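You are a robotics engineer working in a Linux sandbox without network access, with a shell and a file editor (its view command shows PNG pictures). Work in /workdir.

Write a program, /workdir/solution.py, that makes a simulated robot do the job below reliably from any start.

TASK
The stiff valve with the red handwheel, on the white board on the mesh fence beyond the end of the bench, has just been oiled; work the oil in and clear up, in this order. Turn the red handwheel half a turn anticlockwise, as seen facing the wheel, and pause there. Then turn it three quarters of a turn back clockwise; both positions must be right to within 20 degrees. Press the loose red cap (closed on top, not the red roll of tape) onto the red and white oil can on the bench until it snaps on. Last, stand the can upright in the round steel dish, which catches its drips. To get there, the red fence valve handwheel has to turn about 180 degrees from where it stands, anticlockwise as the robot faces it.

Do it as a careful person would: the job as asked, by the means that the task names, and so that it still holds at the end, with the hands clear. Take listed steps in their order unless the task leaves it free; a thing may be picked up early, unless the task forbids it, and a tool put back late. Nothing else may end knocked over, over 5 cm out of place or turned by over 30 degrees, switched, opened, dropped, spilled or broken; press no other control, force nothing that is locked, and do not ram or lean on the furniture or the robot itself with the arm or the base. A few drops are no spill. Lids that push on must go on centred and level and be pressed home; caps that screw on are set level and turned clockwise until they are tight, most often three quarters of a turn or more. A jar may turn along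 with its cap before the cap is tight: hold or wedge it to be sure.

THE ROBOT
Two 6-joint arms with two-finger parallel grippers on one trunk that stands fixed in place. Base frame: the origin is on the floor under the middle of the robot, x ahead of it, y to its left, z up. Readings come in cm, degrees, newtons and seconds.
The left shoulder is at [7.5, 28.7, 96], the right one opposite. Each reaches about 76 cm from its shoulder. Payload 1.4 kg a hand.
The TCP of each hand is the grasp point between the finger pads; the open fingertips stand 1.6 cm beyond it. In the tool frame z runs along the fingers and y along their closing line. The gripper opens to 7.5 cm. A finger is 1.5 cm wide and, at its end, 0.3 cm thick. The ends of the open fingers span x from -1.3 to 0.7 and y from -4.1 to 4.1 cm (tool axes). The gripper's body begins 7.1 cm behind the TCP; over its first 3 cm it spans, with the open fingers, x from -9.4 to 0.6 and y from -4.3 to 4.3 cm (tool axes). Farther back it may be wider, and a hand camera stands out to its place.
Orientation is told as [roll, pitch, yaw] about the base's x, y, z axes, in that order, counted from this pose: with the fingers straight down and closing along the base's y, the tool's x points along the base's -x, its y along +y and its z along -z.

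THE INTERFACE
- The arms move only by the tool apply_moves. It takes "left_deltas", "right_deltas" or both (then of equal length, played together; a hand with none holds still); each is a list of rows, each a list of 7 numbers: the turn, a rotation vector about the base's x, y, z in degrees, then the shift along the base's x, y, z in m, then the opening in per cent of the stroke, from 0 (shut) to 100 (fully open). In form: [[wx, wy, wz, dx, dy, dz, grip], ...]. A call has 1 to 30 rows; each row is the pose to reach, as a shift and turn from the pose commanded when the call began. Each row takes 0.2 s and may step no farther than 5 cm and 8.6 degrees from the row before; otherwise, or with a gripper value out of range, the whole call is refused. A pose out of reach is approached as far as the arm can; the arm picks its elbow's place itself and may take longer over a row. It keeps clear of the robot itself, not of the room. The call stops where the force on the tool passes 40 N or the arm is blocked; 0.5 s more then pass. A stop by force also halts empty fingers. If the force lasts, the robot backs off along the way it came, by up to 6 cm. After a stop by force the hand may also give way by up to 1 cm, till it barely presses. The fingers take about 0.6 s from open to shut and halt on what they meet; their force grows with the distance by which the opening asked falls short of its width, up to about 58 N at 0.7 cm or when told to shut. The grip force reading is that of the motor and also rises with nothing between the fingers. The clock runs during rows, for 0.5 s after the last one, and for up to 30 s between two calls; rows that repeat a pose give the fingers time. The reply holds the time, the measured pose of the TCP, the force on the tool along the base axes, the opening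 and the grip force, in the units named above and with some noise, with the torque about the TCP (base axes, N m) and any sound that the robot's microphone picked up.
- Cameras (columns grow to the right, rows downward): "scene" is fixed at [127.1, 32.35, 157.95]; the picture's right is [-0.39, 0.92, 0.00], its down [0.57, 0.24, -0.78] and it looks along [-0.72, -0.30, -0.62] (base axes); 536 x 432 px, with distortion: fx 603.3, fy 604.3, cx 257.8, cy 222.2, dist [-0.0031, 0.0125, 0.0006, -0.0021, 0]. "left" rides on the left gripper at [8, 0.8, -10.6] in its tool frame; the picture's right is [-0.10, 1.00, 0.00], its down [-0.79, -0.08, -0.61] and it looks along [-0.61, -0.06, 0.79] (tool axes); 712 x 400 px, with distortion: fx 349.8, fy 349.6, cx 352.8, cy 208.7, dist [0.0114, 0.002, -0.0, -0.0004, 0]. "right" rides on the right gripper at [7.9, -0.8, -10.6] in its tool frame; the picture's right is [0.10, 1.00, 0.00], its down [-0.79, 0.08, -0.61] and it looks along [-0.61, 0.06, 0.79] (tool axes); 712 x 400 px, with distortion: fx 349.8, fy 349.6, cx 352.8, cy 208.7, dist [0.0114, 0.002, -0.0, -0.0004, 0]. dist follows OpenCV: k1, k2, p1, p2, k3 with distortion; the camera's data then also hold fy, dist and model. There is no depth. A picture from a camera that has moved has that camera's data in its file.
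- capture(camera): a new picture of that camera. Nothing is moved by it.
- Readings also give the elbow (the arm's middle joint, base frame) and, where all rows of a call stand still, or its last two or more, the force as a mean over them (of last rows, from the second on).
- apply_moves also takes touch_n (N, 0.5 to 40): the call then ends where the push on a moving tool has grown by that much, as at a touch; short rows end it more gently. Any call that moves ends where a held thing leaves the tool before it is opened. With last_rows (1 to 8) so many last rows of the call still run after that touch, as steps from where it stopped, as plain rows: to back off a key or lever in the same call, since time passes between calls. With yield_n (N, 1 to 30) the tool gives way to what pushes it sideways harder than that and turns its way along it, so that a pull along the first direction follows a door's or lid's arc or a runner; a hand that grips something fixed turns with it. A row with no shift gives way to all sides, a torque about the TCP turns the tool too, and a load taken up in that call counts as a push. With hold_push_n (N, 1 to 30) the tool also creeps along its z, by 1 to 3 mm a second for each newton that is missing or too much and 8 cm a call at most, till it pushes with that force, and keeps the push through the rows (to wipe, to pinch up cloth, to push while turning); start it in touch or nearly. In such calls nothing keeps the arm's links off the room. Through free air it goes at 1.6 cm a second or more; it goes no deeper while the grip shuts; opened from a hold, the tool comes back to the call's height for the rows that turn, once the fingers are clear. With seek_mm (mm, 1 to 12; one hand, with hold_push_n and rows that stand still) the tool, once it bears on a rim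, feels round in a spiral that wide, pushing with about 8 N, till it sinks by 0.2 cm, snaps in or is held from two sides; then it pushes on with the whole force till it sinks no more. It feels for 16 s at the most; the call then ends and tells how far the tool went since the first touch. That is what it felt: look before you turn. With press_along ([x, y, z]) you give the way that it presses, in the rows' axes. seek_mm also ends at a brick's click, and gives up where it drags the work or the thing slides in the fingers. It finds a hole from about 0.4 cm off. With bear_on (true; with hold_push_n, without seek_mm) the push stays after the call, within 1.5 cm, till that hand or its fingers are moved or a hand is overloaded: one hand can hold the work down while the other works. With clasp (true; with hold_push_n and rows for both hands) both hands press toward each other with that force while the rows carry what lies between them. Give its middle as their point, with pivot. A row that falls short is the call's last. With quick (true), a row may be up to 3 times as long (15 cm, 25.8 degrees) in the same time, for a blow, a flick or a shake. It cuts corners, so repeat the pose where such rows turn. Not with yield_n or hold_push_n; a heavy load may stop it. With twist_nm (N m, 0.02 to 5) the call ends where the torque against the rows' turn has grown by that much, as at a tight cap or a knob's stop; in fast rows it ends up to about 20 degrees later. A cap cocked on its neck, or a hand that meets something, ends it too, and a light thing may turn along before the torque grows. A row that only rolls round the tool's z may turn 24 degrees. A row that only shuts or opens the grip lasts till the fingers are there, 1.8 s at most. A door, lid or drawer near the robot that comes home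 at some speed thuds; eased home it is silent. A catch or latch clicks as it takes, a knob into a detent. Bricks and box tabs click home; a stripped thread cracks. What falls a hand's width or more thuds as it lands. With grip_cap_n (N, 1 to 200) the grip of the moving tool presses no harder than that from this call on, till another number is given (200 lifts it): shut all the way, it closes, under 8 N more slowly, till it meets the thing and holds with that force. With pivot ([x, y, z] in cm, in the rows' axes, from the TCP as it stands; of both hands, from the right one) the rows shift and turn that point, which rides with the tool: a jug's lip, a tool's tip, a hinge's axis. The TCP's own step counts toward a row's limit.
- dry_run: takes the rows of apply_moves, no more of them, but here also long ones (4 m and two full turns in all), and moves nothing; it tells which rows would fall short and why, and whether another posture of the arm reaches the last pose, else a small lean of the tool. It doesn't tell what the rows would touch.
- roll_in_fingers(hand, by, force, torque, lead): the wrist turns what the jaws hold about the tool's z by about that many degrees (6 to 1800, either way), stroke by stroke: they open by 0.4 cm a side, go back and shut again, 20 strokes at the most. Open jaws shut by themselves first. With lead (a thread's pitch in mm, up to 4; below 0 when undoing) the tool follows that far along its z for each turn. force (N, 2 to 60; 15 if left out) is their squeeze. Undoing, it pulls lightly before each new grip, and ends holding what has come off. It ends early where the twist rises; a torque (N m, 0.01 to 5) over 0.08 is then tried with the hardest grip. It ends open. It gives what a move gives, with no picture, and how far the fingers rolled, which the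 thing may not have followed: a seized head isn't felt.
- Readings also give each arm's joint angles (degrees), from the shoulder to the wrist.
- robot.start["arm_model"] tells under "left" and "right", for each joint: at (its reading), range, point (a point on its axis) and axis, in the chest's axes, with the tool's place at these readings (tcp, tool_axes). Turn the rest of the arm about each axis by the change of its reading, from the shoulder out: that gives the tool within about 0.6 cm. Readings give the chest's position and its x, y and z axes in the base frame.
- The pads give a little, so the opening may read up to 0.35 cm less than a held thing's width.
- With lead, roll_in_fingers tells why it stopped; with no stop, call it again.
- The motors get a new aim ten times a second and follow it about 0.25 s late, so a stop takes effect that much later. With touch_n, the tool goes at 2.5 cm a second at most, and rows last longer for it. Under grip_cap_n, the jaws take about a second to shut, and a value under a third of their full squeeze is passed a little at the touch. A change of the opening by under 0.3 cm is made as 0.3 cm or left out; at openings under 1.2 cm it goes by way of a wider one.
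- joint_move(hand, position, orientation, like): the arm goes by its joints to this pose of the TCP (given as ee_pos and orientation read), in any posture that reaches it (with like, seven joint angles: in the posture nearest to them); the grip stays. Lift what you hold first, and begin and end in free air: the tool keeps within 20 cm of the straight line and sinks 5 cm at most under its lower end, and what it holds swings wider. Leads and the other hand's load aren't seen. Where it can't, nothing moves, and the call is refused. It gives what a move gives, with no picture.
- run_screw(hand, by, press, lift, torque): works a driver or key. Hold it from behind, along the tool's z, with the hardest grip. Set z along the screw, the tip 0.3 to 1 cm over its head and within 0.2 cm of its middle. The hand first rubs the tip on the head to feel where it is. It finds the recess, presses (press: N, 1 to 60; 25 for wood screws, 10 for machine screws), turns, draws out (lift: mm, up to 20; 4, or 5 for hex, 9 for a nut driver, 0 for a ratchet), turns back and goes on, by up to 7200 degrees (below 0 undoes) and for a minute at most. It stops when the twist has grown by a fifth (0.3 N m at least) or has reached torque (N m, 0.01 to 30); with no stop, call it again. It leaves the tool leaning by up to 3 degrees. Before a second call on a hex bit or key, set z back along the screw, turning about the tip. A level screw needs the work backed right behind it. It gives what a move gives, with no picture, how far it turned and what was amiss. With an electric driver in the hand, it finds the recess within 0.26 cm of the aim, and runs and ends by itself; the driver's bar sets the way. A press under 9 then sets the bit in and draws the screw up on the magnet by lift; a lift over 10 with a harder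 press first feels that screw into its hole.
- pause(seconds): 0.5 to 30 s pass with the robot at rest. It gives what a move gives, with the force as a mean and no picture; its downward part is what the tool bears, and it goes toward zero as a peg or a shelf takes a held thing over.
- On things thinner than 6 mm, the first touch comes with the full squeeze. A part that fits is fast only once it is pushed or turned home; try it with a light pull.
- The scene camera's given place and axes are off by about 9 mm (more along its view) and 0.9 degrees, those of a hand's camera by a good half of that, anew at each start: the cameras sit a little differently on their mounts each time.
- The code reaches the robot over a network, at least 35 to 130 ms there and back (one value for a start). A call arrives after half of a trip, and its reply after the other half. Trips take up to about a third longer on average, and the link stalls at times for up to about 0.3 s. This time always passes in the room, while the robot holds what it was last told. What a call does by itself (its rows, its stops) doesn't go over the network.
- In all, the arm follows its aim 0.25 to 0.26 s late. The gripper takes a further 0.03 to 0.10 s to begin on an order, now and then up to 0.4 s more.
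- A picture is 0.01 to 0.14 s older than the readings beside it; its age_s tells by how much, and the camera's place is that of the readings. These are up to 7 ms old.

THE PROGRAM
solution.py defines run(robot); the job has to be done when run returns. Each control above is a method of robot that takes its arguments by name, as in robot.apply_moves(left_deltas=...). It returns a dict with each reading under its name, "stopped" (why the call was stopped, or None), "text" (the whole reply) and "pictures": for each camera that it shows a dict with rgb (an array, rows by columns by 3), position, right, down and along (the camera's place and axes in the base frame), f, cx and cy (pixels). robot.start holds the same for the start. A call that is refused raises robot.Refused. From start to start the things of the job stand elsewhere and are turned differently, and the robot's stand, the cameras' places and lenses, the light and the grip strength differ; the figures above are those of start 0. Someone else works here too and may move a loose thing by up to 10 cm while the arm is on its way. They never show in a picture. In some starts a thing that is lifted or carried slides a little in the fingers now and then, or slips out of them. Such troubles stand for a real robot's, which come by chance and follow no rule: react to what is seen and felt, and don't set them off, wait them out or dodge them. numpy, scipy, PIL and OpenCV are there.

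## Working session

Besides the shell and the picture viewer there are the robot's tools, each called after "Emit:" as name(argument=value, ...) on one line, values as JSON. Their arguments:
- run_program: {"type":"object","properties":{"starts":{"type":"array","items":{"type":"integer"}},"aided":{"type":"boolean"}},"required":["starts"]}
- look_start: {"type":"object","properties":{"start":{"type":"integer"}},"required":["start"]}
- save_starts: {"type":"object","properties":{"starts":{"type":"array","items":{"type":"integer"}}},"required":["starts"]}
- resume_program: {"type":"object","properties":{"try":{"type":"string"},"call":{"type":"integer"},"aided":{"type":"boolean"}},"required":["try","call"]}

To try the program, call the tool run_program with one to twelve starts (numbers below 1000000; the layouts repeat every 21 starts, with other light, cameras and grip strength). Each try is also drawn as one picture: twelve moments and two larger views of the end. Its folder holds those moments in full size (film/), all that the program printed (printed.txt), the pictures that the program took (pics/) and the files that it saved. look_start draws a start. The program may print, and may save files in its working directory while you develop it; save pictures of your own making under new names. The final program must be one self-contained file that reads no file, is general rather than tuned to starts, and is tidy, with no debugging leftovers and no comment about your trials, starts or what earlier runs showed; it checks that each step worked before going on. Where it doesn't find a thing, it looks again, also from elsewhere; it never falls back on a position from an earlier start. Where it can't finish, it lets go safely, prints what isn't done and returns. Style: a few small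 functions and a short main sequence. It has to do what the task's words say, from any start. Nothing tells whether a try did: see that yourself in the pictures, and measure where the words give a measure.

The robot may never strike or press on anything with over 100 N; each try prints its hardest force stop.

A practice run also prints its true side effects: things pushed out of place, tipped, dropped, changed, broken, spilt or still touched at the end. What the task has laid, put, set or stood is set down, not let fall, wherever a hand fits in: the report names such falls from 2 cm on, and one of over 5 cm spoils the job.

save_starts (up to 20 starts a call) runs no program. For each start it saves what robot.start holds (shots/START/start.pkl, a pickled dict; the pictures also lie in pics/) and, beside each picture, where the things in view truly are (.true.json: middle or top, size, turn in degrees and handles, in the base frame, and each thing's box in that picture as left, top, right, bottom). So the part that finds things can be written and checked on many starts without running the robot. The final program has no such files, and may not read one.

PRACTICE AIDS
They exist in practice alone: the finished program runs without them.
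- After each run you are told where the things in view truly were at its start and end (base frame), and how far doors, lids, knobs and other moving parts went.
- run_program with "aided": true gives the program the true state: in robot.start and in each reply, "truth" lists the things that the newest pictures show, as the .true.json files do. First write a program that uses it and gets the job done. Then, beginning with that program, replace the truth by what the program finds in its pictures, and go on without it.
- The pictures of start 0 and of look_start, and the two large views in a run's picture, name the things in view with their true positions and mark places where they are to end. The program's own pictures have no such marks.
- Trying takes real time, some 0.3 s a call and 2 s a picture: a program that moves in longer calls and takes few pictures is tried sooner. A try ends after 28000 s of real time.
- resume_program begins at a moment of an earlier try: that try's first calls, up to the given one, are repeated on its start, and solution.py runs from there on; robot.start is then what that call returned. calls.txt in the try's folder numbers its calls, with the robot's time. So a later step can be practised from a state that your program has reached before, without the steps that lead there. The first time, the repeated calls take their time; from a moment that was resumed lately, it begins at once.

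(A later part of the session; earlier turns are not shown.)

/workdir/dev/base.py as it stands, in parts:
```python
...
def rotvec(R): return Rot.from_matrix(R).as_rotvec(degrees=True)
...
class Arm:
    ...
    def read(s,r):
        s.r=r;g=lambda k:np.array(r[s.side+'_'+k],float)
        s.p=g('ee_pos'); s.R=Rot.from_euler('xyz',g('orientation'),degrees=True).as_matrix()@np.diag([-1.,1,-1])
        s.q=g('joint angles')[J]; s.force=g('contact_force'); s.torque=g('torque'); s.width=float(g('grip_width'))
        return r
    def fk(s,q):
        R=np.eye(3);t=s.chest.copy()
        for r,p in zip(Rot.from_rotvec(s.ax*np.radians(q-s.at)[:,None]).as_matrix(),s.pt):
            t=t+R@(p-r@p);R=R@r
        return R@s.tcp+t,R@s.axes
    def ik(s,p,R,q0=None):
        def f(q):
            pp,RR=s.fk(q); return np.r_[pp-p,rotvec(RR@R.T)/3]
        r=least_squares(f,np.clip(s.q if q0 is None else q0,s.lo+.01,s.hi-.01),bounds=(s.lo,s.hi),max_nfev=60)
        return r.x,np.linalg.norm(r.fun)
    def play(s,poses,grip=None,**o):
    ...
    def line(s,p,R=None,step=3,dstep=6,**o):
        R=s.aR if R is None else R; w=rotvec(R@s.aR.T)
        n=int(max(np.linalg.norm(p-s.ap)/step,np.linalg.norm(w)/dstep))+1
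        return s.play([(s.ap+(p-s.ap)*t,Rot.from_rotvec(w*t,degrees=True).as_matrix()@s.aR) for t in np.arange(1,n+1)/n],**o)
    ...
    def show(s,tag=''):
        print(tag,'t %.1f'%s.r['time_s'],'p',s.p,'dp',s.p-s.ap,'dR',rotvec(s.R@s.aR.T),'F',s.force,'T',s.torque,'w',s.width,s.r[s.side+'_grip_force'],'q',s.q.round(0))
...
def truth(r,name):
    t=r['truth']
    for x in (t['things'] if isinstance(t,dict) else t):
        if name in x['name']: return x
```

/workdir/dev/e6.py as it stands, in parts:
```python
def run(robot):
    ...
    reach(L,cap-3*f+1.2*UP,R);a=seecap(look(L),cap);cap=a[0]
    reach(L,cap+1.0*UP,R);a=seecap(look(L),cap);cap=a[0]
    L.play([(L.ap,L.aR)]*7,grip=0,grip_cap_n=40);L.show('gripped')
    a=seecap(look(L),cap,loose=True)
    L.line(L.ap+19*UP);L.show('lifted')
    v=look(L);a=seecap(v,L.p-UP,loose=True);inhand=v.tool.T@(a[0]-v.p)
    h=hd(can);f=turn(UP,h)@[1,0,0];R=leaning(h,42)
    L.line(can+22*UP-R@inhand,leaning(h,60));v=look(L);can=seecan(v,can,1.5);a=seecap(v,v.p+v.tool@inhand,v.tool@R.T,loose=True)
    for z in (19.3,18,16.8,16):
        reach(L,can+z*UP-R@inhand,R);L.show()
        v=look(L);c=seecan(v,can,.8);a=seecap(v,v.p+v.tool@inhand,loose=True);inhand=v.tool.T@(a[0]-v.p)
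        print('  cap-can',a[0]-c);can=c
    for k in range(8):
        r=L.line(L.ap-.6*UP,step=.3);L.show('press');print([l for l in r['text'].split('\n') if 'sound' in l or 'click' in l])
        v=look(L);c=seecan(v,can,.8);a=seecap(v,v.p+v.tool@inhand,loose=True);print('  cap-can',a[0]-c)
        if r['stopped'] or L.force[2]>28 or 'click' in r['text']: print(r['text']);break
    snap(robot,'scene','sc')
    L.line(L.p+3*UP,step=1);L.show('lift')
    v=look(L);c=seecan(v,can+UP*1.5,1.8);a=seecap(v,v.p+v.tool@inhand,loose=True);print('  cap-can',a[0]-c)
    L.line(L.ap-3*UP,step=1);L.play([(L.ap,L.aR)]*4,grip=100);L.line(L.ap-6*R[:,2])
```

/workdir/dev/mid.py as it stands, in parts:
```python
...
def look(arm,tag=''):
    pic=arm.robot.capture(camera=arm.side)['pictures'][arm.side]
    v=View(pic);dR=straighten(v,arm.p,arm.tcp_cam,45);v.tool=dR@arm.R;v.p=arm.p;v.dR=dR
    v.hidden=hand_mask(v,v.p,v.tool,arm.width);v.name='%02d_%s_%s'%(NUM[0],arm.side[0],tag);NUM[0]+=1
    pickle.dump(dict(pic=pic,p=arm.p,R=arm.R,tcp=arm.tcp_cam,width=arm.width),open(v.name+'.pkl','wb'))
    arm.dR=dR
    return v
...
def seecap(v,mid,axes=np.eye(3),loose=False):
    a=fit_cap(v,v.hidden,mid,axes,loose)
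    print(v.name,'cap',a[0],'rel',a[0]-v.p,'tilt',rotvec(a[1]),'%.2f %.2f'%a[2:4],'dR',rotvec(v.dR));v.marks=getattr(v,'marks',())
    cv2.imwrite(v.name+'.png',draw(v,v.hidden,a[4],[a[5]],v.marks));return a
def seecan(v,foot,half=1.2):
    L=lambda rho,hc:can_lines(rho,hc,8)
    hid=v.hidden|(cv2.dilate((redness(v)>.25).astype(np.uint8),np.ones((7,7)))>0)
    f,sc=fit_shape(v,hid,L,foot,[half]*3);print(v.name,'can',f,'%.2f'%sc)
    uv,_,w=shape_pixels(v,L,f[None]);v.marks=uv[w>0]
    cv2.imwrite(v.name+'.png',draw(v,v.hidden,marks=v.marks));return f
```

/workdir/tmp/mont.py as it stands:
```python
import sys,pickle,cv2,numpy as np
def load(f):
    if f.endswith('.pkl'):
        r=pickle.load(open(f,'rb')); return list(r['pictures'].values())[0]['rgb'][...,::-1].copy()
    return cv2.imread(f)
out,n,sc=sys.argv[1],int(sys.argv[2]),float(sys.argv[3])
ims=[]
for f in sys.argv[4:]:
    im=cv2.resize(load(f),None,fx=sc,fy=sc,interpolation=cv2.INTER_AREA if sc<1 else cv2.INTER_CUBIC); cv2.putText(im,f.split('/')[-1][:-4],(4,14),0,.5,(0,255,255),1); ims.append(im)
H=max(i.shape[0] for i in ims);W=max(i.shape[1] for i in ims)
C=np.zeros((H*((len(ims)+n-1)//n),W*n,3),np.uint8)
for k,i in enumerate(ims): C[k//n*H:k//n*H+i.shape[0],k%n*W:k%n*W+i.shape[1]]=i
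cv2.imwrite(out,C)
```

View /workdir/tmp/m.png

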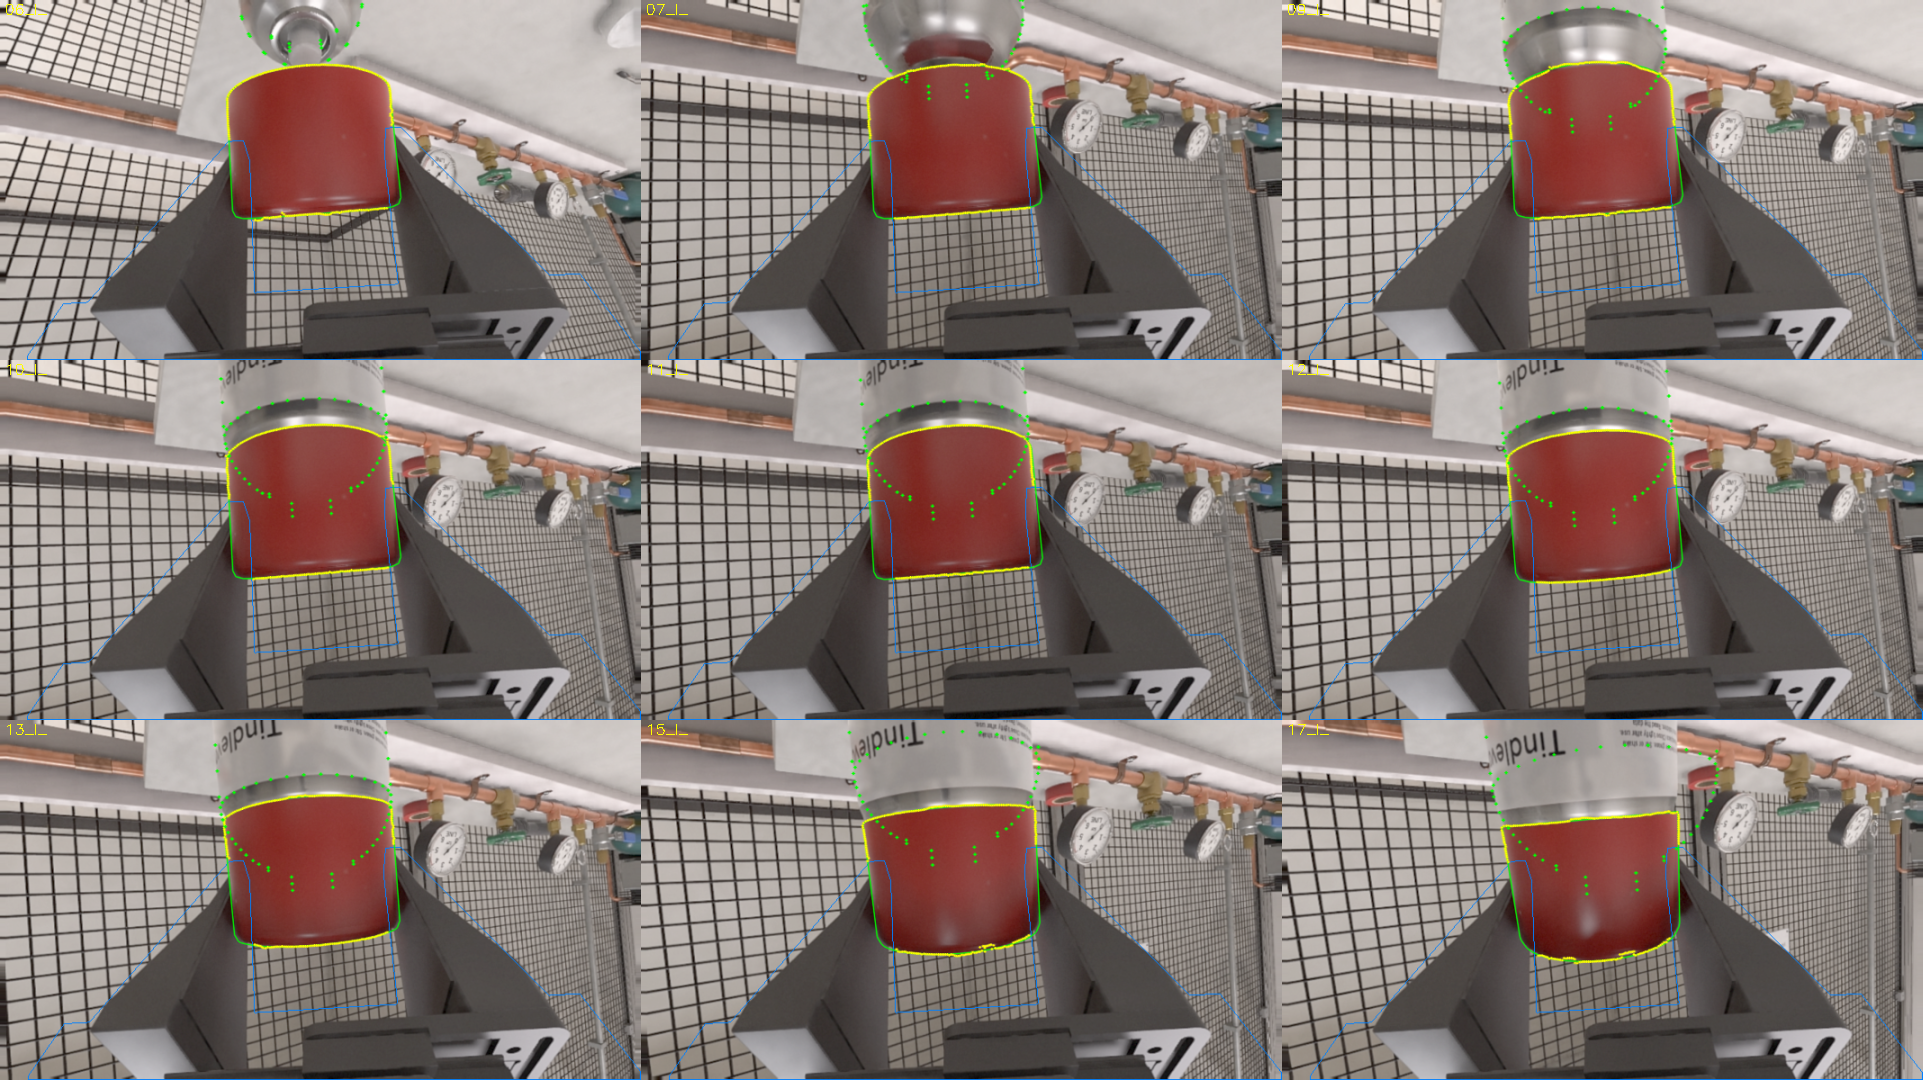

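View /workdir/runs/010_start10/film.png

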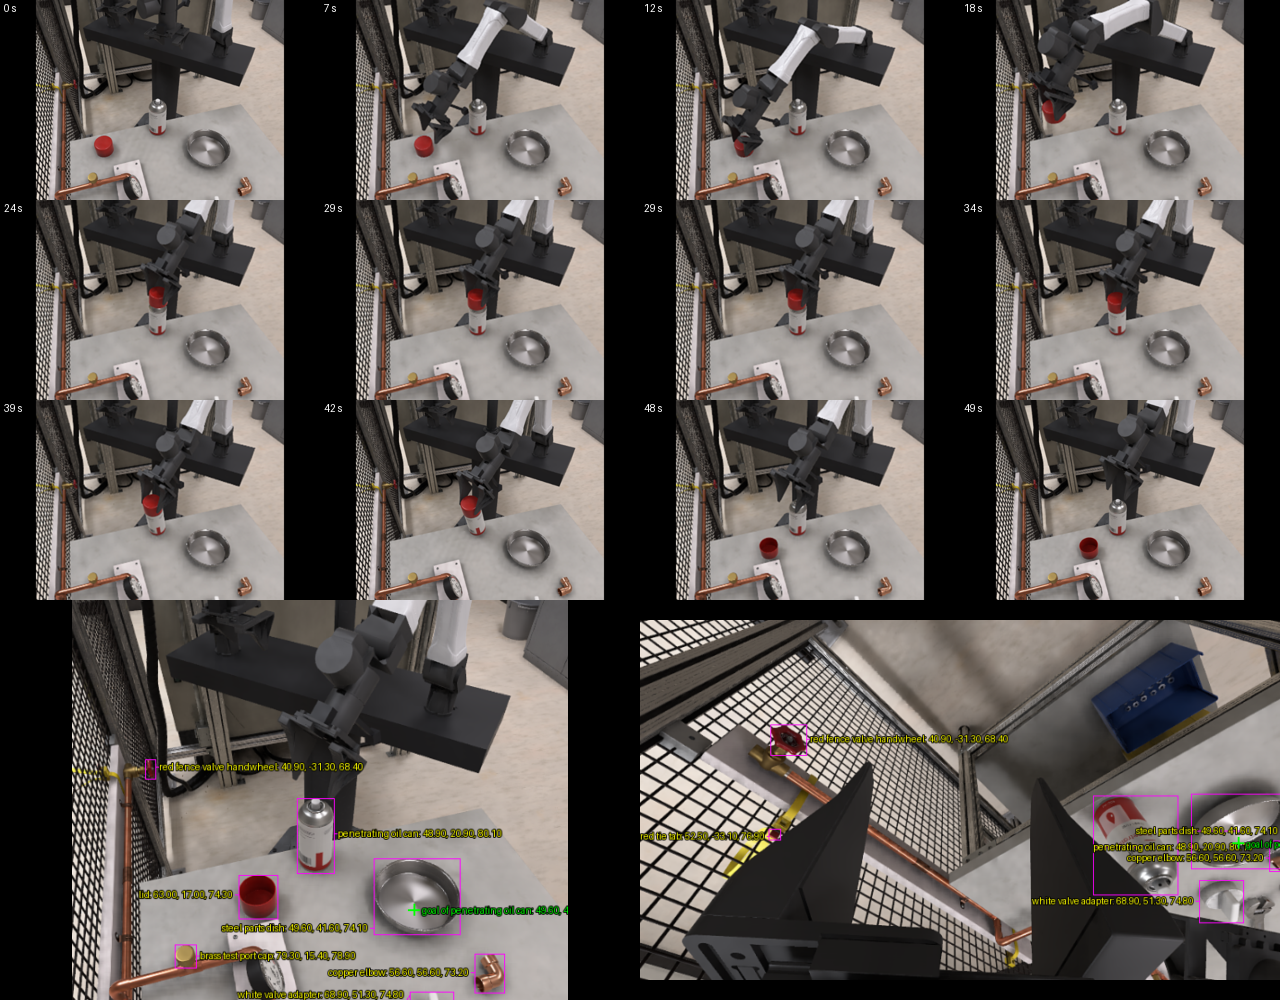

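```bash
cd /workdir; cat > tmp/lay.py <<'E'
import json,glob,numpy as np
for s in range(21):
    T={}
    for f in glob.glob(f'shots/{s}/pics/*.true.json')+glob.glob(f'shots/{s+21}/pics/*.true.json'):
        t=json.load(open(f)); t=t['things'] if isinstance(t,dict) else t
        for x in t: T.setdefault(x['name'],x)
    g=lambda n:[np.array(v.get('centre',v.get('top')))[:2] for k,v in T.items() if n in k][0]
    w=g('handwheel');cap=w+[25.6,39.8];can=g('oil can');d=g('dish')
    rl=lambda p:np.linalg.norm(p-[6,30]);rr=lambda p:np.linalg.norm(p-[6,-30])
    u=np.array([-1,1])/2**.5;n=np.array([1,1])/2**.5
    print(s,'cap',cap.round(1),'L%.0f R%.0f'%(rl(cap),rr(cap)),'can',can,'L%.0f R%.0f'%(rl(can),rr(can)),'u,n %.1f %.1f'%((can-cap)@u,(can-cap)@n),'dish',d,'L%.0f'%rl(d),'u,n %.1f %.1f'%((d-cap)@u,(d-cap)@n),'can-dish %.1f'%np.linalg.norm(d-can))
print([(k,v.get('centre'),v.get('size')) for k,v in T.items()],cap)
E
python tmp/lay.py; python - <<'E'
import pickle
s=pickle.load(open('/workdir/shots/0/start.pkl','rb'));print(s['arm_model']['left'])
E
python - <<'E'
s=open('/workdir/dev/e6.py').read()
a=s.index('    for k in range(8):')
s=s[:a].replace('(19.3,18,16.8,16)','(18,16.8,16)')+'''
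    K=np.array([80,80,80,10,10,10.]);p0,R0=L.p,L.R;bias=L.ik(L.ap,L.aR)[0]-L.q;log=[]
    for F in (2,4,6,8,10,12,14,16,18,20,22,24,26,28,30):
        g=L.ik(np.r_[p0[:2],L.p[2]],R0)[0];e=g-L.ik(L.p,L.R)[0];bias+=.7*e
        Jz=np.array([(L.fk(g+d)[0]-L.fk(g-d)[0])[2]/100/np.radians(1) for d in .5*np.eye(6)])
        aim=g+bias-np.degrees(Jz*F/K)
        r=L.line(*L.fk(aim),step=1,dstep=2);L.show('press %d'%F);print('    dq',aim-L.q,'off',L.p-p0,rotvec(L.R@R0.T),[l for l in r['text'].split('\\n') if 'sound' in l or 'click' in l]);log.append((aim,L.q,L.force,L.torque))
        if F%4==0:
            v=look(L);c=seecan(v,can,.8);a=seecap(v,v.p+v.tool@inhand,loose=True);print('  cap-can',a[0]-c)
        if r['stopped'] or 'click' in r['text'] or np.linalg.norm((L.p-p0)[:2])>1.5: print(r['text']);break
    pickle.dump(log,open('log.pkl','wb'))
    L.line(L.p,L.R,step=1,dstep=2);L.show('eased')
    v=look(L);c=seecan(v,can,.8);a=seecap(v,v.p+v.tool@inhand,loose=True);print('  cap-can',a[0]-c)
    L.play([(L.ap,L.aR)]*4,grip=100);L.line(L.ap-6*f)
    v=look(L);c=seecan(v,can,.8);a=seecap(v,a[0],loose=True);print('  cap-can',a[0]-c)
'''
open('/workdir/dev/e7.py','w').write(s)
E
cat dev/base.py dev/vis.py dev/mid.py dev/e7.py > solution.py
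```

```text
0 cap [70.1 -2.1] L72 R70 can [57.3  8.3] L56 R64 u,n 16.4 -1.7 dish [47.7 17.3] L44 u,n 29.6 -2.1 can-dish 13.2
1 cap [70.1 12. ] L67 R77 can [64.4 31.3] L58 R85 u,n 17.7 9.6 dish [45.7 33.7] L40 u,n 32.6 -1.9 can-dish 18.9
2 cap [66.5  1.4] L67 R68 can [57.2 11.1] L55 R66 u,n 13.4 0.3 dish [52.8 28.3] L47 u,n 28.7 9.3 can-dish 17.8
3 cap [70.1  5. ] L69 R73 can [60.5 15.5] L56 R71 u,n 14.2 0.6 dish [48.2 31.2] L42 u,n 34.0 3.0 can-dish 19.9
4 cap [70.1  5. ] L69 R73 can [65.1 11.2] L62 R72 u,n 7.9 0.8 dish [53.1 36.3] L48 u,n 34.2 10.1 can-dish 27.8
5 cap [70.1 12. ] L67 R77 can [62.3 26.4] L56 R80 u,n 15.7 4.7 dish [51.9 43.6] L48 u,n 35.2 9.5 can-dish 20.1
6 cap [66.5  8.5] L64 R72 can [60.5 15.8] L56 R71 u,n 9.4 0.9 dish [48.8 25.9] L43 u,n 24.8 -0.2 can-dish 15.5
7 cap [70.1 12. ] L67 R77 can [60.7 22.6] L55 R76 u,n 14.1 0.8 dish [50.7 36.3] L45 u,n 30.9 3.5 can-dish 17.0
8 cap [70.1 12. ] L67 R77 can [63.3 24.8] L58 R79 u,n 13.9 4.2 dish [57.1 37.6] L52 u,n 27.3 8.9 can-dish 14.2
9 cap [66.5  1.4] L67 R68 can [53.  16.8] L49 R66 u,n 20.4 1.3 dish [46.2 30.4] L40 u,n 34.9 6.2 can-dish 15.2
10 cap [66.5  8.5] L64 R72 can [48.8 20.8] L44 R66 u,n 21.2 -3.8 dish [49.6 41.6] L45 u,n 35.4 11.5 can-dish 20.8
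11 cap [70.1  5. ] L69 R73 can [64.4 12. ] L61 R72 u,n 9.0 0.9 dish [54.6 35.8] L49 u,n 32.7 10.8 can-dish 25.7
12 cap [66.5  1.4] L67 R68 can [60.2 13.1] L57 R69 u,n 12.7 3.8 dish [62.5 32. ] L57 u,n 24.5 18.8 can-dish 19.0
13 cap [66.5  1.4] L67 R68 can [57.  19.2] L52 R71 u,n 19.3 5.9 dish [47.  32.2] L41 u,n 35.6 8.0 can-dish 16.4
14 cap [66.5  8.5] L64 R72 can [61.2 15.2] L57 R71 u,n 8.5 1.0 dish [50.3 29.9] L44 u,n 26.6 3.7 can-dish 18.3
15 cap [70.1  5. ] L69 R73 can [57.6 21.8] L52 R73 u,n 20.7 3.0 dish [62.7 36.3] L57 u,n 27.4 16.9 can-dish 15.4
16 cap [70.1  5. ] L69 R73 can [56.6 13.6] L53 R67 u,n 15.6 -3.5 dish [53.3 34.4] L48 u,n 32.7 8.9 can-dish 21.1
17 cap [73.6  1.4] L73 R75 can [65.3 12. ] L62 R73 u,n 13.4 1.6 dish [51.7 26.8] L46 u,n 33.4 2.5 can-dish 20.1
18 cap [73.6  1.4] L73 R75 can [62.4 16.1] L58 R73 u,n 18.3 2.5 dish [54.  31.7] L48 u,n 35.3 7.6 can-dish 17.7
19 cap [66.5  8.5] L64 R72 can [60.  20.1] L55 R74 u,n 12.8 3.6 dish [43.6 31.6] L38 u,n 32.5 0.1 can-dish 20.0
20 cap [70.1  5. ] L69 R73 can [64.4 11.9] L61 R72 u,n 8.9 0.8 dish [57.7 33.4] L52 u,n 28.8 11.3 can-dish 22.5
[('red fence valve handwheel', [44.5, -34.8, 68.4], None), ('penetrating oil can', [64.4, 11.9, 80.1], [6.6, 6.6, 16.2]), ('steel parts dish', [57.7, 33.4, 74.1], [15.0, 14.6, 4.2]), ('red tie tab', [56.1, -36.6, 76.9], None)] [70.1  5. ]
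{'at': [42.07, 12.82, 0.0, 87.49, 79.88, 90.32, 41.91], 'range': [[-148.0, 173.0], [-88.0, 118.0], [0.0, 0.0], [2.0, 175.0], [-88.0, 88.0], [2.0, 178.0], [-118.0, 118.0]], 'point': [[6.0, 30.0, -4.09], [7.48, 28.66, 0.0], [7.48, 28.66, 0.0], [11.83, 24.73, 25.74], [30.52, 7.86, 27.26], [33.44, 5.23, 19.84], [30.51, 7.9, 16.33]], 'axis': [[0.0, 0.0, -1.0], [0.6701, 0.7423, 0.0], [0.0, 0.0, 0.0], [0.6701, 0.7423, 0.0], [0.6701, 0.7423, 0.0], [0.7423, -0.6701, -0.0034], [-0.0013, -0.0065, 1.0]], 'slides': [False, False, False, False, False, False, False], 'tcp': [26.13, 8.0, 3.22], 'tool_axes': [[-1.0, 0.003, -0.0012], [0.0029, 1.0, 0.0065], [0.0013, 0.0065, -1.0]]}
```

Emit:
run_program(starts=[10], aided=true)

```text
start 10: the program ran to its end; ended at 42 s after 50 calls; force stops 0; side effects: none; picture: runs/011_start10/film.png
truly, at the start (base frame, cm): red fence valve handwheel middle [40.9, -31.3, 68.4], turned to 360.0 degrees (shut 0.0, open 1440.0); penetrating oil can middle [48.8, 20.8, 80.1], turned -46.0 degrees; steel parts dish middle [49.6, 41.6, 74.1], turned -78.0 degrees; red tie tab middle [52.5, -33.1, 76.9], turned to -0.0 degrees (shut 0.0, open 25.0)
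truly, at the end (base frame, cm): red fence valve handwheel middle [40.9, -31.3, 68.4], turned to 360.0 degrees (shut 0.0, open 1440.0); penetrating oil can middle [49.3, 20.7, 80.1], turned -46.0 degrees; steel parts dish middle [49.6, 41.6, 74.1], turned -78.0 degrees; lid middle [49.3, 20.7, 87.3], turned 142.0 degrees; brass test port cap middle [79.3, 15.4, 78.9], turned 135.0 degrees; copper elbow middle [56.6, 56.6, 73.2], turned 135.0 degrees; white valve adapter middle [68.9, 51.3, 74.8], turned -150.0 degrees; red tie tab middle [52.5, -33.1, 76.9], turned to -0.0 degrees (shut 0.0, open 25.0)
truly, parts that move: red fence valve handwheel turns from 0 (shut) to 1440 (open) degrees: 360 at the start, 360 to 360 on the way, 360 at the end; red tie tab turns from 0 (shut) to 25 (open) degrees: -0 at the start, -0 to -0 on the way, -0 at the end; green bench valve handwheel turns from 0 (shut) to 1440 (open) degrees: 0 at the start, 0 to 0 on the way, 0 at the end
21.33   0.06] F [-3.5  0.9 21.9] T [0.14 0.3  0.03] w 6.46 35.3 q [ 12.  14. 125.  -9.  88.   0.]
    dq [ 0.05  6.36  3.97 11.45 -0.05  0.02] off [-0.25  0.04 -1.23] [0.04 0.5  0.02] []
13_l_ can [49.16 20.44 71.63] 0.28
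13_l_ cap [49.   20.48 87.27] rel [-0.17  0.01 -0.83] tilt [-0.48 -0.8   0.  ] 0.99 0.99 dR [1.26 0.25 0.94]
  cap-can [-0.16  0.04 15.64]
press 18 t 36.2 p [49.07 20.44 87.65] dp [ 9.08 -1.93  9.26] dR [ -4.94 -23.41  -0.02] F [-6.7  0.9 23.2] T [0.13 0.28 0.03] w 6.46 35.3 q [ 12.  14. 126.  -9.  88.   0.]
    dq [-0.05  7.03  4.35 12.55  0.   -0.04] off [-0.35  0.01 -1.68] [ 0.12  0.89 -0.08] []
STOP stopped in row 2 (left hand): the arm was blocked; the commanded pose is now the measured one
press 20 t 37.7 p [50.58 20.28 89.02] dp [0. 0. 0.] dR [0. 0. 0.] F [-3.9  0.6  4.3] T [0.03 0.08 0.04] w 6.46 34.5 q [ 12.  14. 126. -14.  88.   0.]
    dq [ 0.01  8.65  5.35 16.96 -0.02 -0.07] off [ 1.16 -0.15 -0.31] [-0.78 -3.72  0.1 ] []
14_l_ can [50.28 20.32 72.83] 0.22
14_l_ cap [50.36 20.3  88.23] rel [-0.22  0.02 -0.79] tilt [0.64 3.17 0.  ] 0.96 0.98 dR [1.52 1.77 1.15]
  cap-can [ 0.08 -0.02 15.39]
time_s: 37.7
left_ee_pos: [50.58, 20.28, 89.02]
left_orientation: [-1.6, -53.8, -11.8]
left_contact_force: [-3.9, 0.6, 4.3]
left_torque: [0.03, 0.08, 0.04]
left_grip_width: 6.46
left_grip_force: 34.5
left_joint angles: [11.8, 14.1, 0.0, 125.7, -13.7, 88.4, 0.0]
left_elbow: [14.32, 28.3, 121.61]
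right_ee_pos: [25.71, -8.38, 101.8]
right_orientation: [0.0, 0.7, 0.3]
right_contact_force: [-0.6, 0.0, 0.1]
right_torque: [0.01, -0.02, 0.0]
right_grip_width: 7.51
right_grip_force: 0.0
right_joint angles: [41.6, 12.5, 0.0, 82.2, 85.9, 89.5, 41.3]
right_elbow: [11.8, -24.91, 121.79]
left joints allow a turn about the tool's z of: [120.0, -120.0]
chest position: [-0.01, 0.01, 96.01]
chest axes: [[1.0, 0.0, 0.0001], [0.0, 1.0, 0.0], [-0.0001, 0.0, 1.0]]
stops so far: 1
stopped in row 2 (left hand): the arm was blocked; the commanded pose is now the measured one
eased t 38.7 p [50.59 20.27 89.04] dp [ 0.01 -0.01  0.02] dR [0. 0. 0.] F [-3.7  0.1  2.8] T [ 0.03 -0.03  0.03] w 6.46 35.2 q [ 12.  14. 126. -14.  88.   0.]
15_l_ can [50.29 20.32 72.85] 0.22
15_l_ cap [50.37 20.29 88.24] rel [-0.22  0.02 -0.8 ] tilt [0.64 3.22 0.  ] 0.96 0.98 dR [1.53 1.8  1.23]
  cap-can [ 0.08 -0.03 15.39]
16_l_ can [49.85 20.22 72.54] 0.29
16_l_ cap [49.72 20.26 88.08] rel [ 6.05 -1.3   0.81] tilt [0.02 0.6  0.  ] 0.83 0.97 dR [1.53 1.84 1.38]
  cap-can [-0.12  0.04 15.54]
```

```bash
cd /workdir; grep -n -A200 '^press 2 ' runs/011_start10/printed.txt | head -40 | cut -c1-230; python tmp/mont.py tmp/m.png 3 0.9 runs/011_start10/{09,10,11,12,13,14,16}_l_.png; cat runs/011_start10/calls.txt | tail -22 | cut -c1-200
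```

```text
31:press 2 t 27.1 p [49.22 20.38 89.  ] dp [ 0.87 -0.15  1.36] dR [-0.47 -2.63 -0.07] F [-0.3  0.4  1.5] T [ 0.01  0.05 -0.05] w 6.46 35.8 q [ 12.  13. 124.  -6.  89.   0.]
32-    dq [ 0.05  0.89  0.74  1.14 -0.05  0.08] off [-0.2  -0.05 -0.33] [ 0.23  0.46 -0.05] []
33-press 4 t 28.1 p [49.26 20.43 88.86] dp [ 1.8  -0.36  2.75] dR [-0.97 -5.35 -0.03] F [-1.9  1.   6.3] T [0.07 0.11 0.  ] w 6.46 35.5 q [ 12.  13. 125.  -7.  88.  -0.]
34-    dq [ 0.02  1.87  1.4   2.17 -0.05  0.17] off [-0.16  0.   -0.47] [0.19 0.27 0.05] []
35-10_l_ can [49.36 20.39 72.18] 0.28
36-10_l_ cap [49.11 20.43 88.  ] rel [-0.15  0.   -0.86] tilt [-0.86 -0.96  0.  ] 0.97 0.98 dR [1.38 1.36 0.94]
37-  cap-can [-0.25  0.04 15.82]
38-press 6 t 29.5 p [49.3  20.38 88.8 ] dp [ 2.79 -0.64  3.97] dR [-1.61 -8.39 -0.09] F [-5.8  0.9  8.7] T [ 0.07  0.12 -0.05] w 6.46 35.9 q [ 12.  13. 125.  -8.  88.   0.]
39-    dq [-0.17  2.71  1.63  4.2  -0.16  0.05] off [-0.12 -0.05 -0.53] [ 0.04 -0.11 -0.02] []
40-press 8 t 30.4 p [49.3  20.43 88.71] dp [ 3.81 -0.86  5.02] dR [ -2.06 -11.04  -0.07] F [-3.5  0.7 13.6] T [0.08 0.26 0.  ] w 6.46 34.9 q [ 12.  13. 125.  -8.  88.  -0.]
41-    dq [-0.17  3.46  2.15  5.71 -0.22  0.12] off [-0.12  0.   -0.62] [0.17 0.17 0.05] []
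42-11_l_ can [49.28 20.4  72.08] 0.28
43-11_l_ cap [49.16 20.42 87.83] rel [-0.14 -0.01 -0.88] tilt [-0.34 -0.66  0.  ] 1.00 0.98 dR [1.29 1.11 1.16]
44-  cap-can [-0.11  0.02 15.75]
45-press 10 t 31.7 p [49.29 20.54 88.56] dp [ 4.85 -0.99  5.98] dR [ -2.59 -13.65  -0.03] F [-5.3  0.5 13.6] T [0.04 0.19 0.05] w 6.46 35.9 q [ 12.  13. 125.  -8.  88.  -0.]
46-    dq [-0.05  4.1   2.52  7.17 -0.23  0.11] off [-0.13  0.11 -0.77] [0.12 0.28 0.08] []
47-press 12 t 32.7 p [49.35 20.49 88.48] dp [ 6.   -1.23  7.03] dR [ -3.21 -16.38   0.03] F [-3.7 -0.2 18. ] T [0.16 0.35 0.04] w 6.46 35.9 q [ 12.  13. 125.  -8.  88.   0.]
48-    dq [-0.08  4.85  3.16  8.68 -0.22  0.04] off [-0.07  0.06 -0.85] [0.04 0.2  0.1 ] []
49-12_l_ can [49.73 20.27 71.77] 0.21
50-12_l_ cap [49.2  20.49 87.62] rel [-0.15  0.   -0.86] tilt [-0.23 -0.19  0.  ] 1.00 0.98 dR [1.52 1.13 1.05]
51-  cap-can [-0.54  0.22 15.86]
52-press 14 t 34.0 p [49.23 20.58 88.33] dp [ 7.04 -1.36  7.87] dR [ -3.76 -18.89   0.08] F [-3.6 -0.6 19.9] T [0.06 0.28 0.08] w 6.46 35.2 q [ 12.  13. 125.  -8.  88.  -0.]
53-    dq [ 0.05  5.64  3.47 10.05 -0.11  0.1 ] off [-0.19  0.15 -1.  ] [0.08 0.39 0.1 ] []
54-press 16 t 35.0 p [49.17 20.47 88.1 ] dp [ 8.08 -1.65  8.66] dR [ -4.41 -21.33   0.06] F [-3.5  0.9 21.9] T [0.14 0.3  0.03] w 6.46 35.3 q [ 12.  14. 125.  -9.  88.   0.]
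55-    dq [ 0.05  6.36  3.97 11.45 -0.05  0.02] off [-0.25  0.04 -1.23] [0.04 0.5  0.02] []
56-13_l_ can [49.16 20.44 71.63] 0.28
57-13_l_ cap [49.   20.48 87.27] rel [-0.17  0.01 -0.83] tilt [-0.48 -0.8   0.  ] 0.99 0.99 dR [1.26 0.25 0.94]
58-  cap-can [-0.16  0.04 15.64]
59-press 18 t 36.2 p [49.07 20.44 87.65] dp [ 9.08 -1.93  9.26] dR [ -4.94 -23.41  -0.02] F [-6.7  0.9 23.2] T [0.13 0.28 0.03] w 6.46 35.3 q [ 12.  14. 126.  -9.  88.   0.]
60-    dq [-0.05  7.03  4.35 12.55  0.   -0.04] off [-0.35  0.01 -1.68] [ 0.12  0.89 -0.08] []
61-STOP stopped in row 2 (left hand): the arm was blocked; the commanded pose is now the measured one
62-press 20 t 37.7 p [50.58 20.28 89.02] dp [0. 0. 0.] dR [0. 0. 0.] F [-3.9  0.6  4.3] T [0.03 0.08 0.04] w 6.46 34.5 q [ 12.  14. 126. -14.  88.   0.]
63-    dq [ 0.01  8.65  5.35 16.96 -0.02 -0.07] off [ 1.16 -0.15 -0.31] [-0.78 -3.72  0.1 ] []
64-14_l_ can [50.28 20.32 72.83] 0.22
65-14_l_ cap [50.36 20.3  88.23] rel [-0.22  0.02 -0.79] tilt [0.64 3.17 0.  ] 0.96 0.98 dR [1.52 1.77 1.15]
66-  cap-can [ 0.08 -0.02 15.39]
67-time_s: 37.7
68-left_ee_pos: [50.58, 20.28, 89.02]
69-left_orientation: [-1.6, -53.8, -11.8]
70-left_contact_force: [-3.9, 0.6, 4.3]
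29 25.8 s apply_moves
30 25.9 s capture
31 27.1 s apply_moves
32 28.1 s apply_moves
33 28.1 s capture
34 29.5 s apply_moves
35 30.4 s apply_moves
36 30.5 s capture
37 31.7 s apply_moves
38 32.7 s apply_moves
39 32.8 s capture
40 34.0 s apply_moves
41 35.0 s apply_moves
42 35.0 s capture
43 36.2 s apply_moves
44 37.7 s apply_moves
45 37.7 s capture
46 38.7 s apply_moves
47 38.8 s capture
48 40.4 s apply_moves
49 41.6 s apply_moves
50 41.6 s capture
```

View /workdir/tmp/m.png

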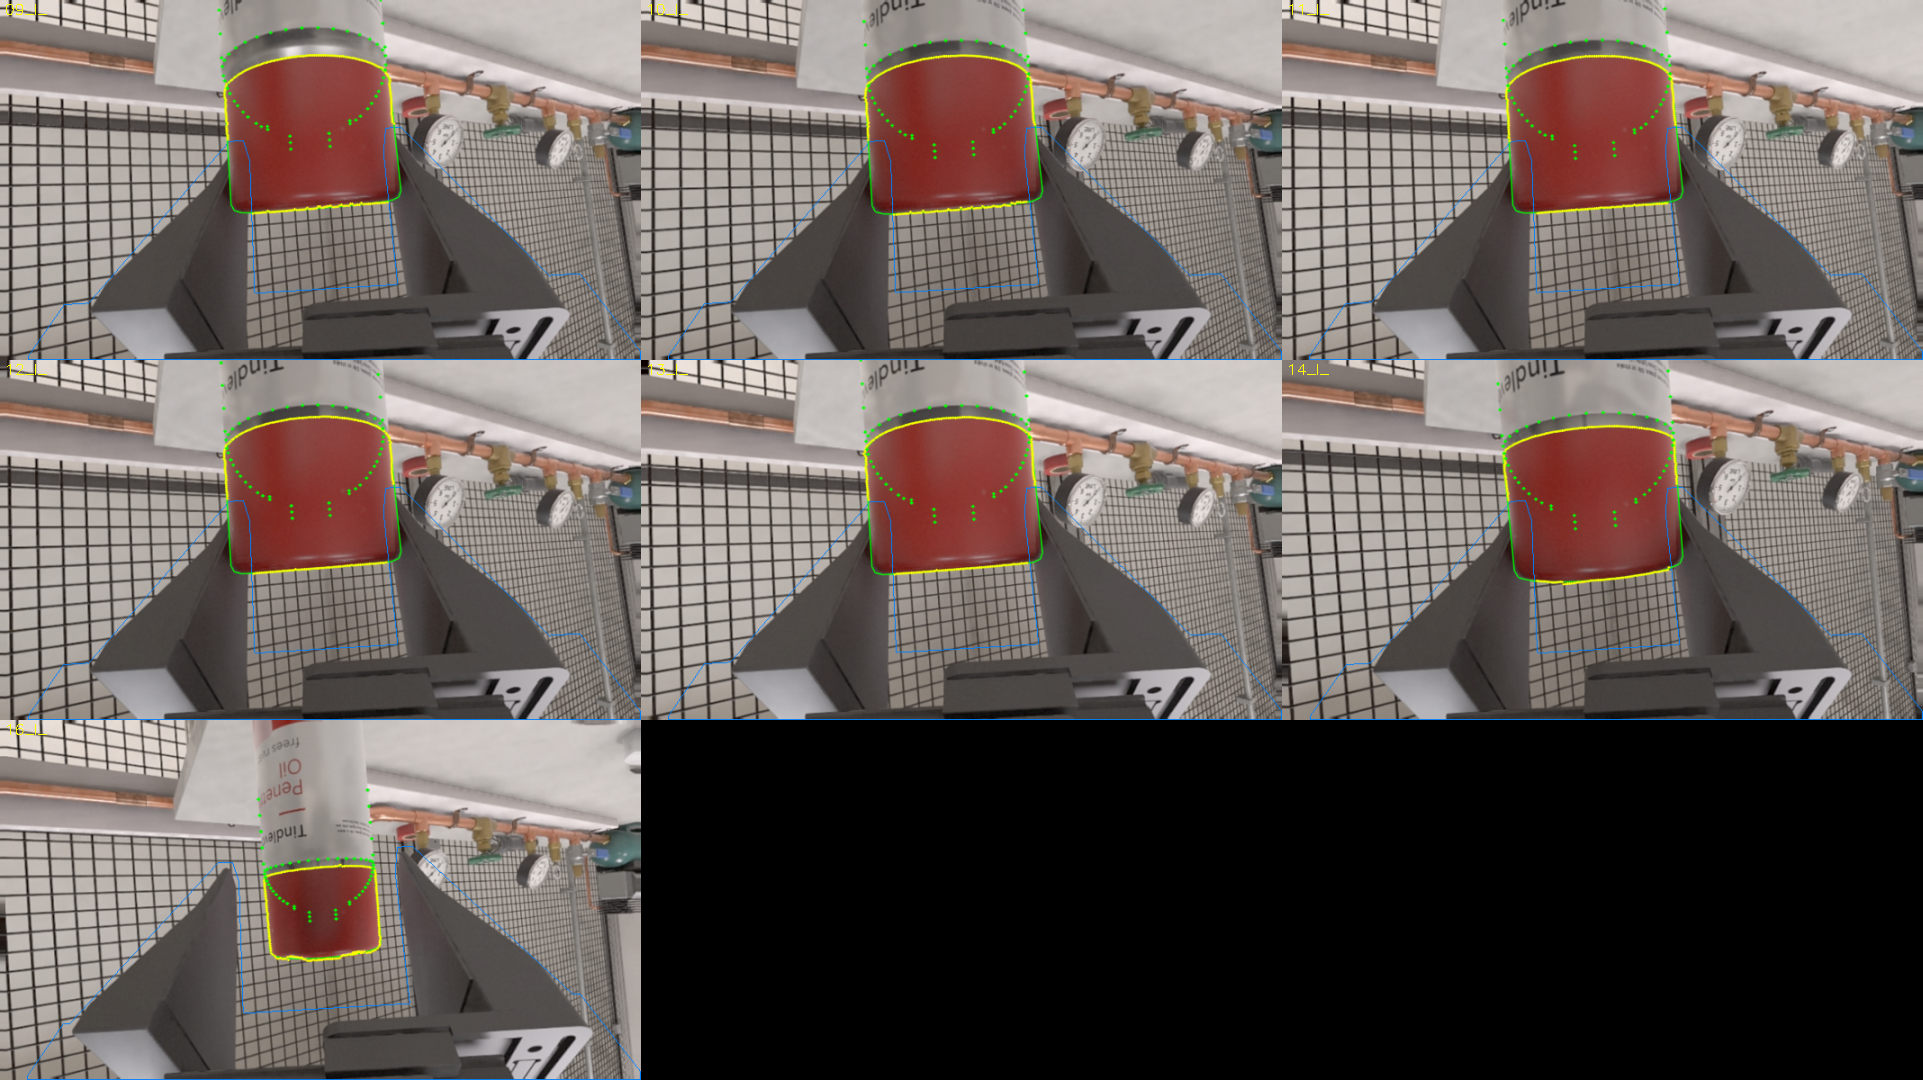

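```bash
cd /workdir; cat > solution.py <<'E'
def run(robot):
    print(list(robot.start.keys()))
    def go(rows):
        r=robot.apply_moves(left_deltas=rows);print(r['left_ee_pos'],r['left_contact_force'],[(t['name'],t.get('centre')) for t in r['truth'] if t['name'] in('lid','penetrating oil can')] if 'truth' in r else '');return r
    r=go([[0,0,0,-.008,0,.01*k,0] for k in (1,2,3,4)])
    print(r['text'])
    r=robot.capture(camera='left');print([(t['name'],t.get('centre')) for t in r['truth']])
E
```

```text
(no output)
```

Emit:
resume_program(try="011_start10", call=46, aided=true)

```text
start 10: the program ran to its end; ended at 40 s after 2 calls; force stops 0; side effects: oil spray/cap is still touched; picture: runs/012_start10/film.png
truly, at the start (base frame, cm): red fence valve handwheel middle [40.9, -31.3, 68.4], turned to 360.0 degrees (shut 0.0, open 1440.0); penetrating oil can middle [48.8, 20.8, 80.1], turned -46.0 degrees; steel parts dish middle [49.6, 41.6, 74.1], turned -78.0 degrees; red tie tab middle [52.5, -33.1, 76.9], turned to -0.0 degrees (shut 0.0, open 25.0)
truly, at the end (base frame, cm): red fence valve handwheel middle [40.9, -31.3, 68.4], turned to 360.0 degrees (shut 0.0, open 1440.0); penetrating oil can middle [46.3, 21.3, 80.4], turned -46.0 degrees; steel parts dish middle [49.6, 41.6, 74.1], turned -78.0 degrees; lid middle [47.0, 21.2, 87.5], turned 142.0 degrees; brass test port cap middle [79.3, 15.4, 78.9], turned 135.0 degrees; white valve adapter middle [68.9, 51.3, 74.8], turned -150.0 degrees; copper elbow middle [56.6, 56.6, 73.2], turned 135.0 degrees; green bench valve handwheel middle [87.3, 38.5, 80.6], turned to 0.0 degrees (shut 0.0, open 1440.0); red tie tab middle [52.5, -33.1, 76.9],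 turned to -0.0 degrees (shut 0.0, open 25.0)
truly, parts that move: red fence valve handwheel turns from 0 (shut) to 1440 (open) degrees: 360 at the start, 360 to 360 on the way, 360 at the end; red tie tab turns from 0 (shut) to 25 (open) degrees: -0 at the start, -0 to -0 on the way, -0 at the end; green bench valve handwheel turns from 0 (shut) to 1440 (open) degrees: 0 at the start, 0 to 0 on the way, 0 at the end
['stopped', 'text', 'time_s', 'left_ee_pos', 'left_orientation', 'left_contact_force', 'left_mean force', 'left_torque', 'left_grip_width', 'left_grip_force', 'left_joint angles', 'left_elbow', 'right_ee_pos', 'right_orientation', 'right_contact_force', 'right_mean force', 'right_torque', 'right_grip_width', 'right_grip_force', 'right_joint angles', 'right_elbow', "left joints allow a turn about the tool's z of", 'chest position', 'chest axes', 'stops so far', 'truth', 'pictures', 'arm_model']
[47.63, 20.76, 89.17] [0.3, 0.4, -7.1] [('penetrating oil can', [46.3, 21.3, 80.4]), ('lid', [47.0, 21.2, 87.5])]
time_s: 40.1
left_ee_pos: [47.63, 20.76, 89.17]
left_orientation: [-1.5, -46.2, -11.9]
left_contact_force: [0.3, 0.4, -7.1]
left_torque: [0.02, -0.19, 0.0]
left_grip_width: 6.46
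left_grip_force: 34.5
left_joint angles: [11.9, 10.3, 0.0, 124.5, -1.0, 88.5, 0.0]
left_elbow: [12.6, 28.59, 122.01]
right_ee_pos: [25.71, -8.38, 101.8]
right_orientation: [0.0, 0.7, 0.3]
right_contact_force: [0.4, -0.8, 0.1]
right_torque: [0.0, 0.0, 0.02]
right_grip_width: 7.51
right_grip_force: 0.1
right_joint angles: [41.6, 12.5, 0.0, 82.2, 85.9, 89.5, 41.3]
right_elbow: [11.8, -24.91, 121.79]
left joints allow a turn about the tool's z of: [120.0, -120.0]
chest position: [0.0, 0.01, 96.01]
chest axes: [[1.0, 0.0, -0.0001], [0.0, 1.0, 0.0], [0.0001, 0.0, 1.0]]
stops so far: 1
[('red fence valve handwheel', [40.9, -31.3, 68.4]), ('penetrating oil can', [46.3, 21.3, 80.4]), ('steel parts dish', [49.6, 41.6, 74.1]), ('lid', [47.0, 21.2, 87.5]), ('brass test port cap', [79.3, 15.4, 78.9]), ('white valve adapter', [68.9, 51.3, 74.8]), ('copper elbow', [56.6, 56.6, 73.2]), ('green bench valve handwheel', [87.3, 38.5, 80.6]), ('red tie tab', [52.5, -33.1, 76.9])]
```

```bash
cd /workdir; python - <<'E'
s=open('/workdir/dev/e6.py').read()
a=s.index('    for k in range(8):')
s=s[:a].replace('(19.3,18,16.8,16)','(18,16.8,16)')+'''
    K=np.array([80,80,80,10,10,10.]);p0,R0=L.p,L.R;st=dict(bias=L.ik(L.ap,L.aR)[0]-L.q);log=[]
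    def push(F,dz=0):
        g=L.ik(np.r_[p0[:2],L.p[2]+dz],R0)[0];e=L.ik(np.r_[p0[:2],L.p[2]],R0)[0]-L.ik(L.p,L.R)[0];st['bias']+=.5*e
        Jz=np.array([(L.fk(g+d)[0]-L.fk(g-d)[0])[2]/100/np.radians(1) for d in .5*np.eye(6)])
        aim=g+st['bias']-np.degrees(Jz*F/K)
        r=L.line(*L.fk(aim),step=1,dstep=2)
        odd=[l for l in r['text'].split('\\n') if not l.startswith(('left','right','chest','time_s','stops so'))]
        print('F %3d'%F,'off',L.p-p0,'%.1f'%rotvec(L.R@R0.T)[1],'F',L.force,truth(r,'oil can')['centre'],(truth(r,'lid') or {}).get('centre'),odd);log.append((aim,L.q,L.force,L.torque))
    for top in (4,8,12,15,18):
        for F in list(range(2,top,3))+[top]: push(F)
        v=look(L);c=seecan(v,can,.8);a=seecap(v,v.p+v.tool@inhand,loose=True);print('  cap-can',a[0]-c)
        for F in list(range(top-4,0,-4))+[0,-2,-4]: push(F)
        v=look(L);c=seecan(v,can,.8);a=seecap(v,v.p+v.tool@inhand,loose=True);print('  cap-can',a[0]-c)
        push(0)
    pickle.dump(log,open('log.pkl','wb'))
    L.play([(L.ap,L.aR)]*4,grip=100);L.line(L.ap-6*f)
'''
open('/workdir/dev/e7.py','w').write(s)
E
cat dev/base.py dev/vis.py dev/mid.py dev/e7.py > solution.py
```

```text
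(no output)
```

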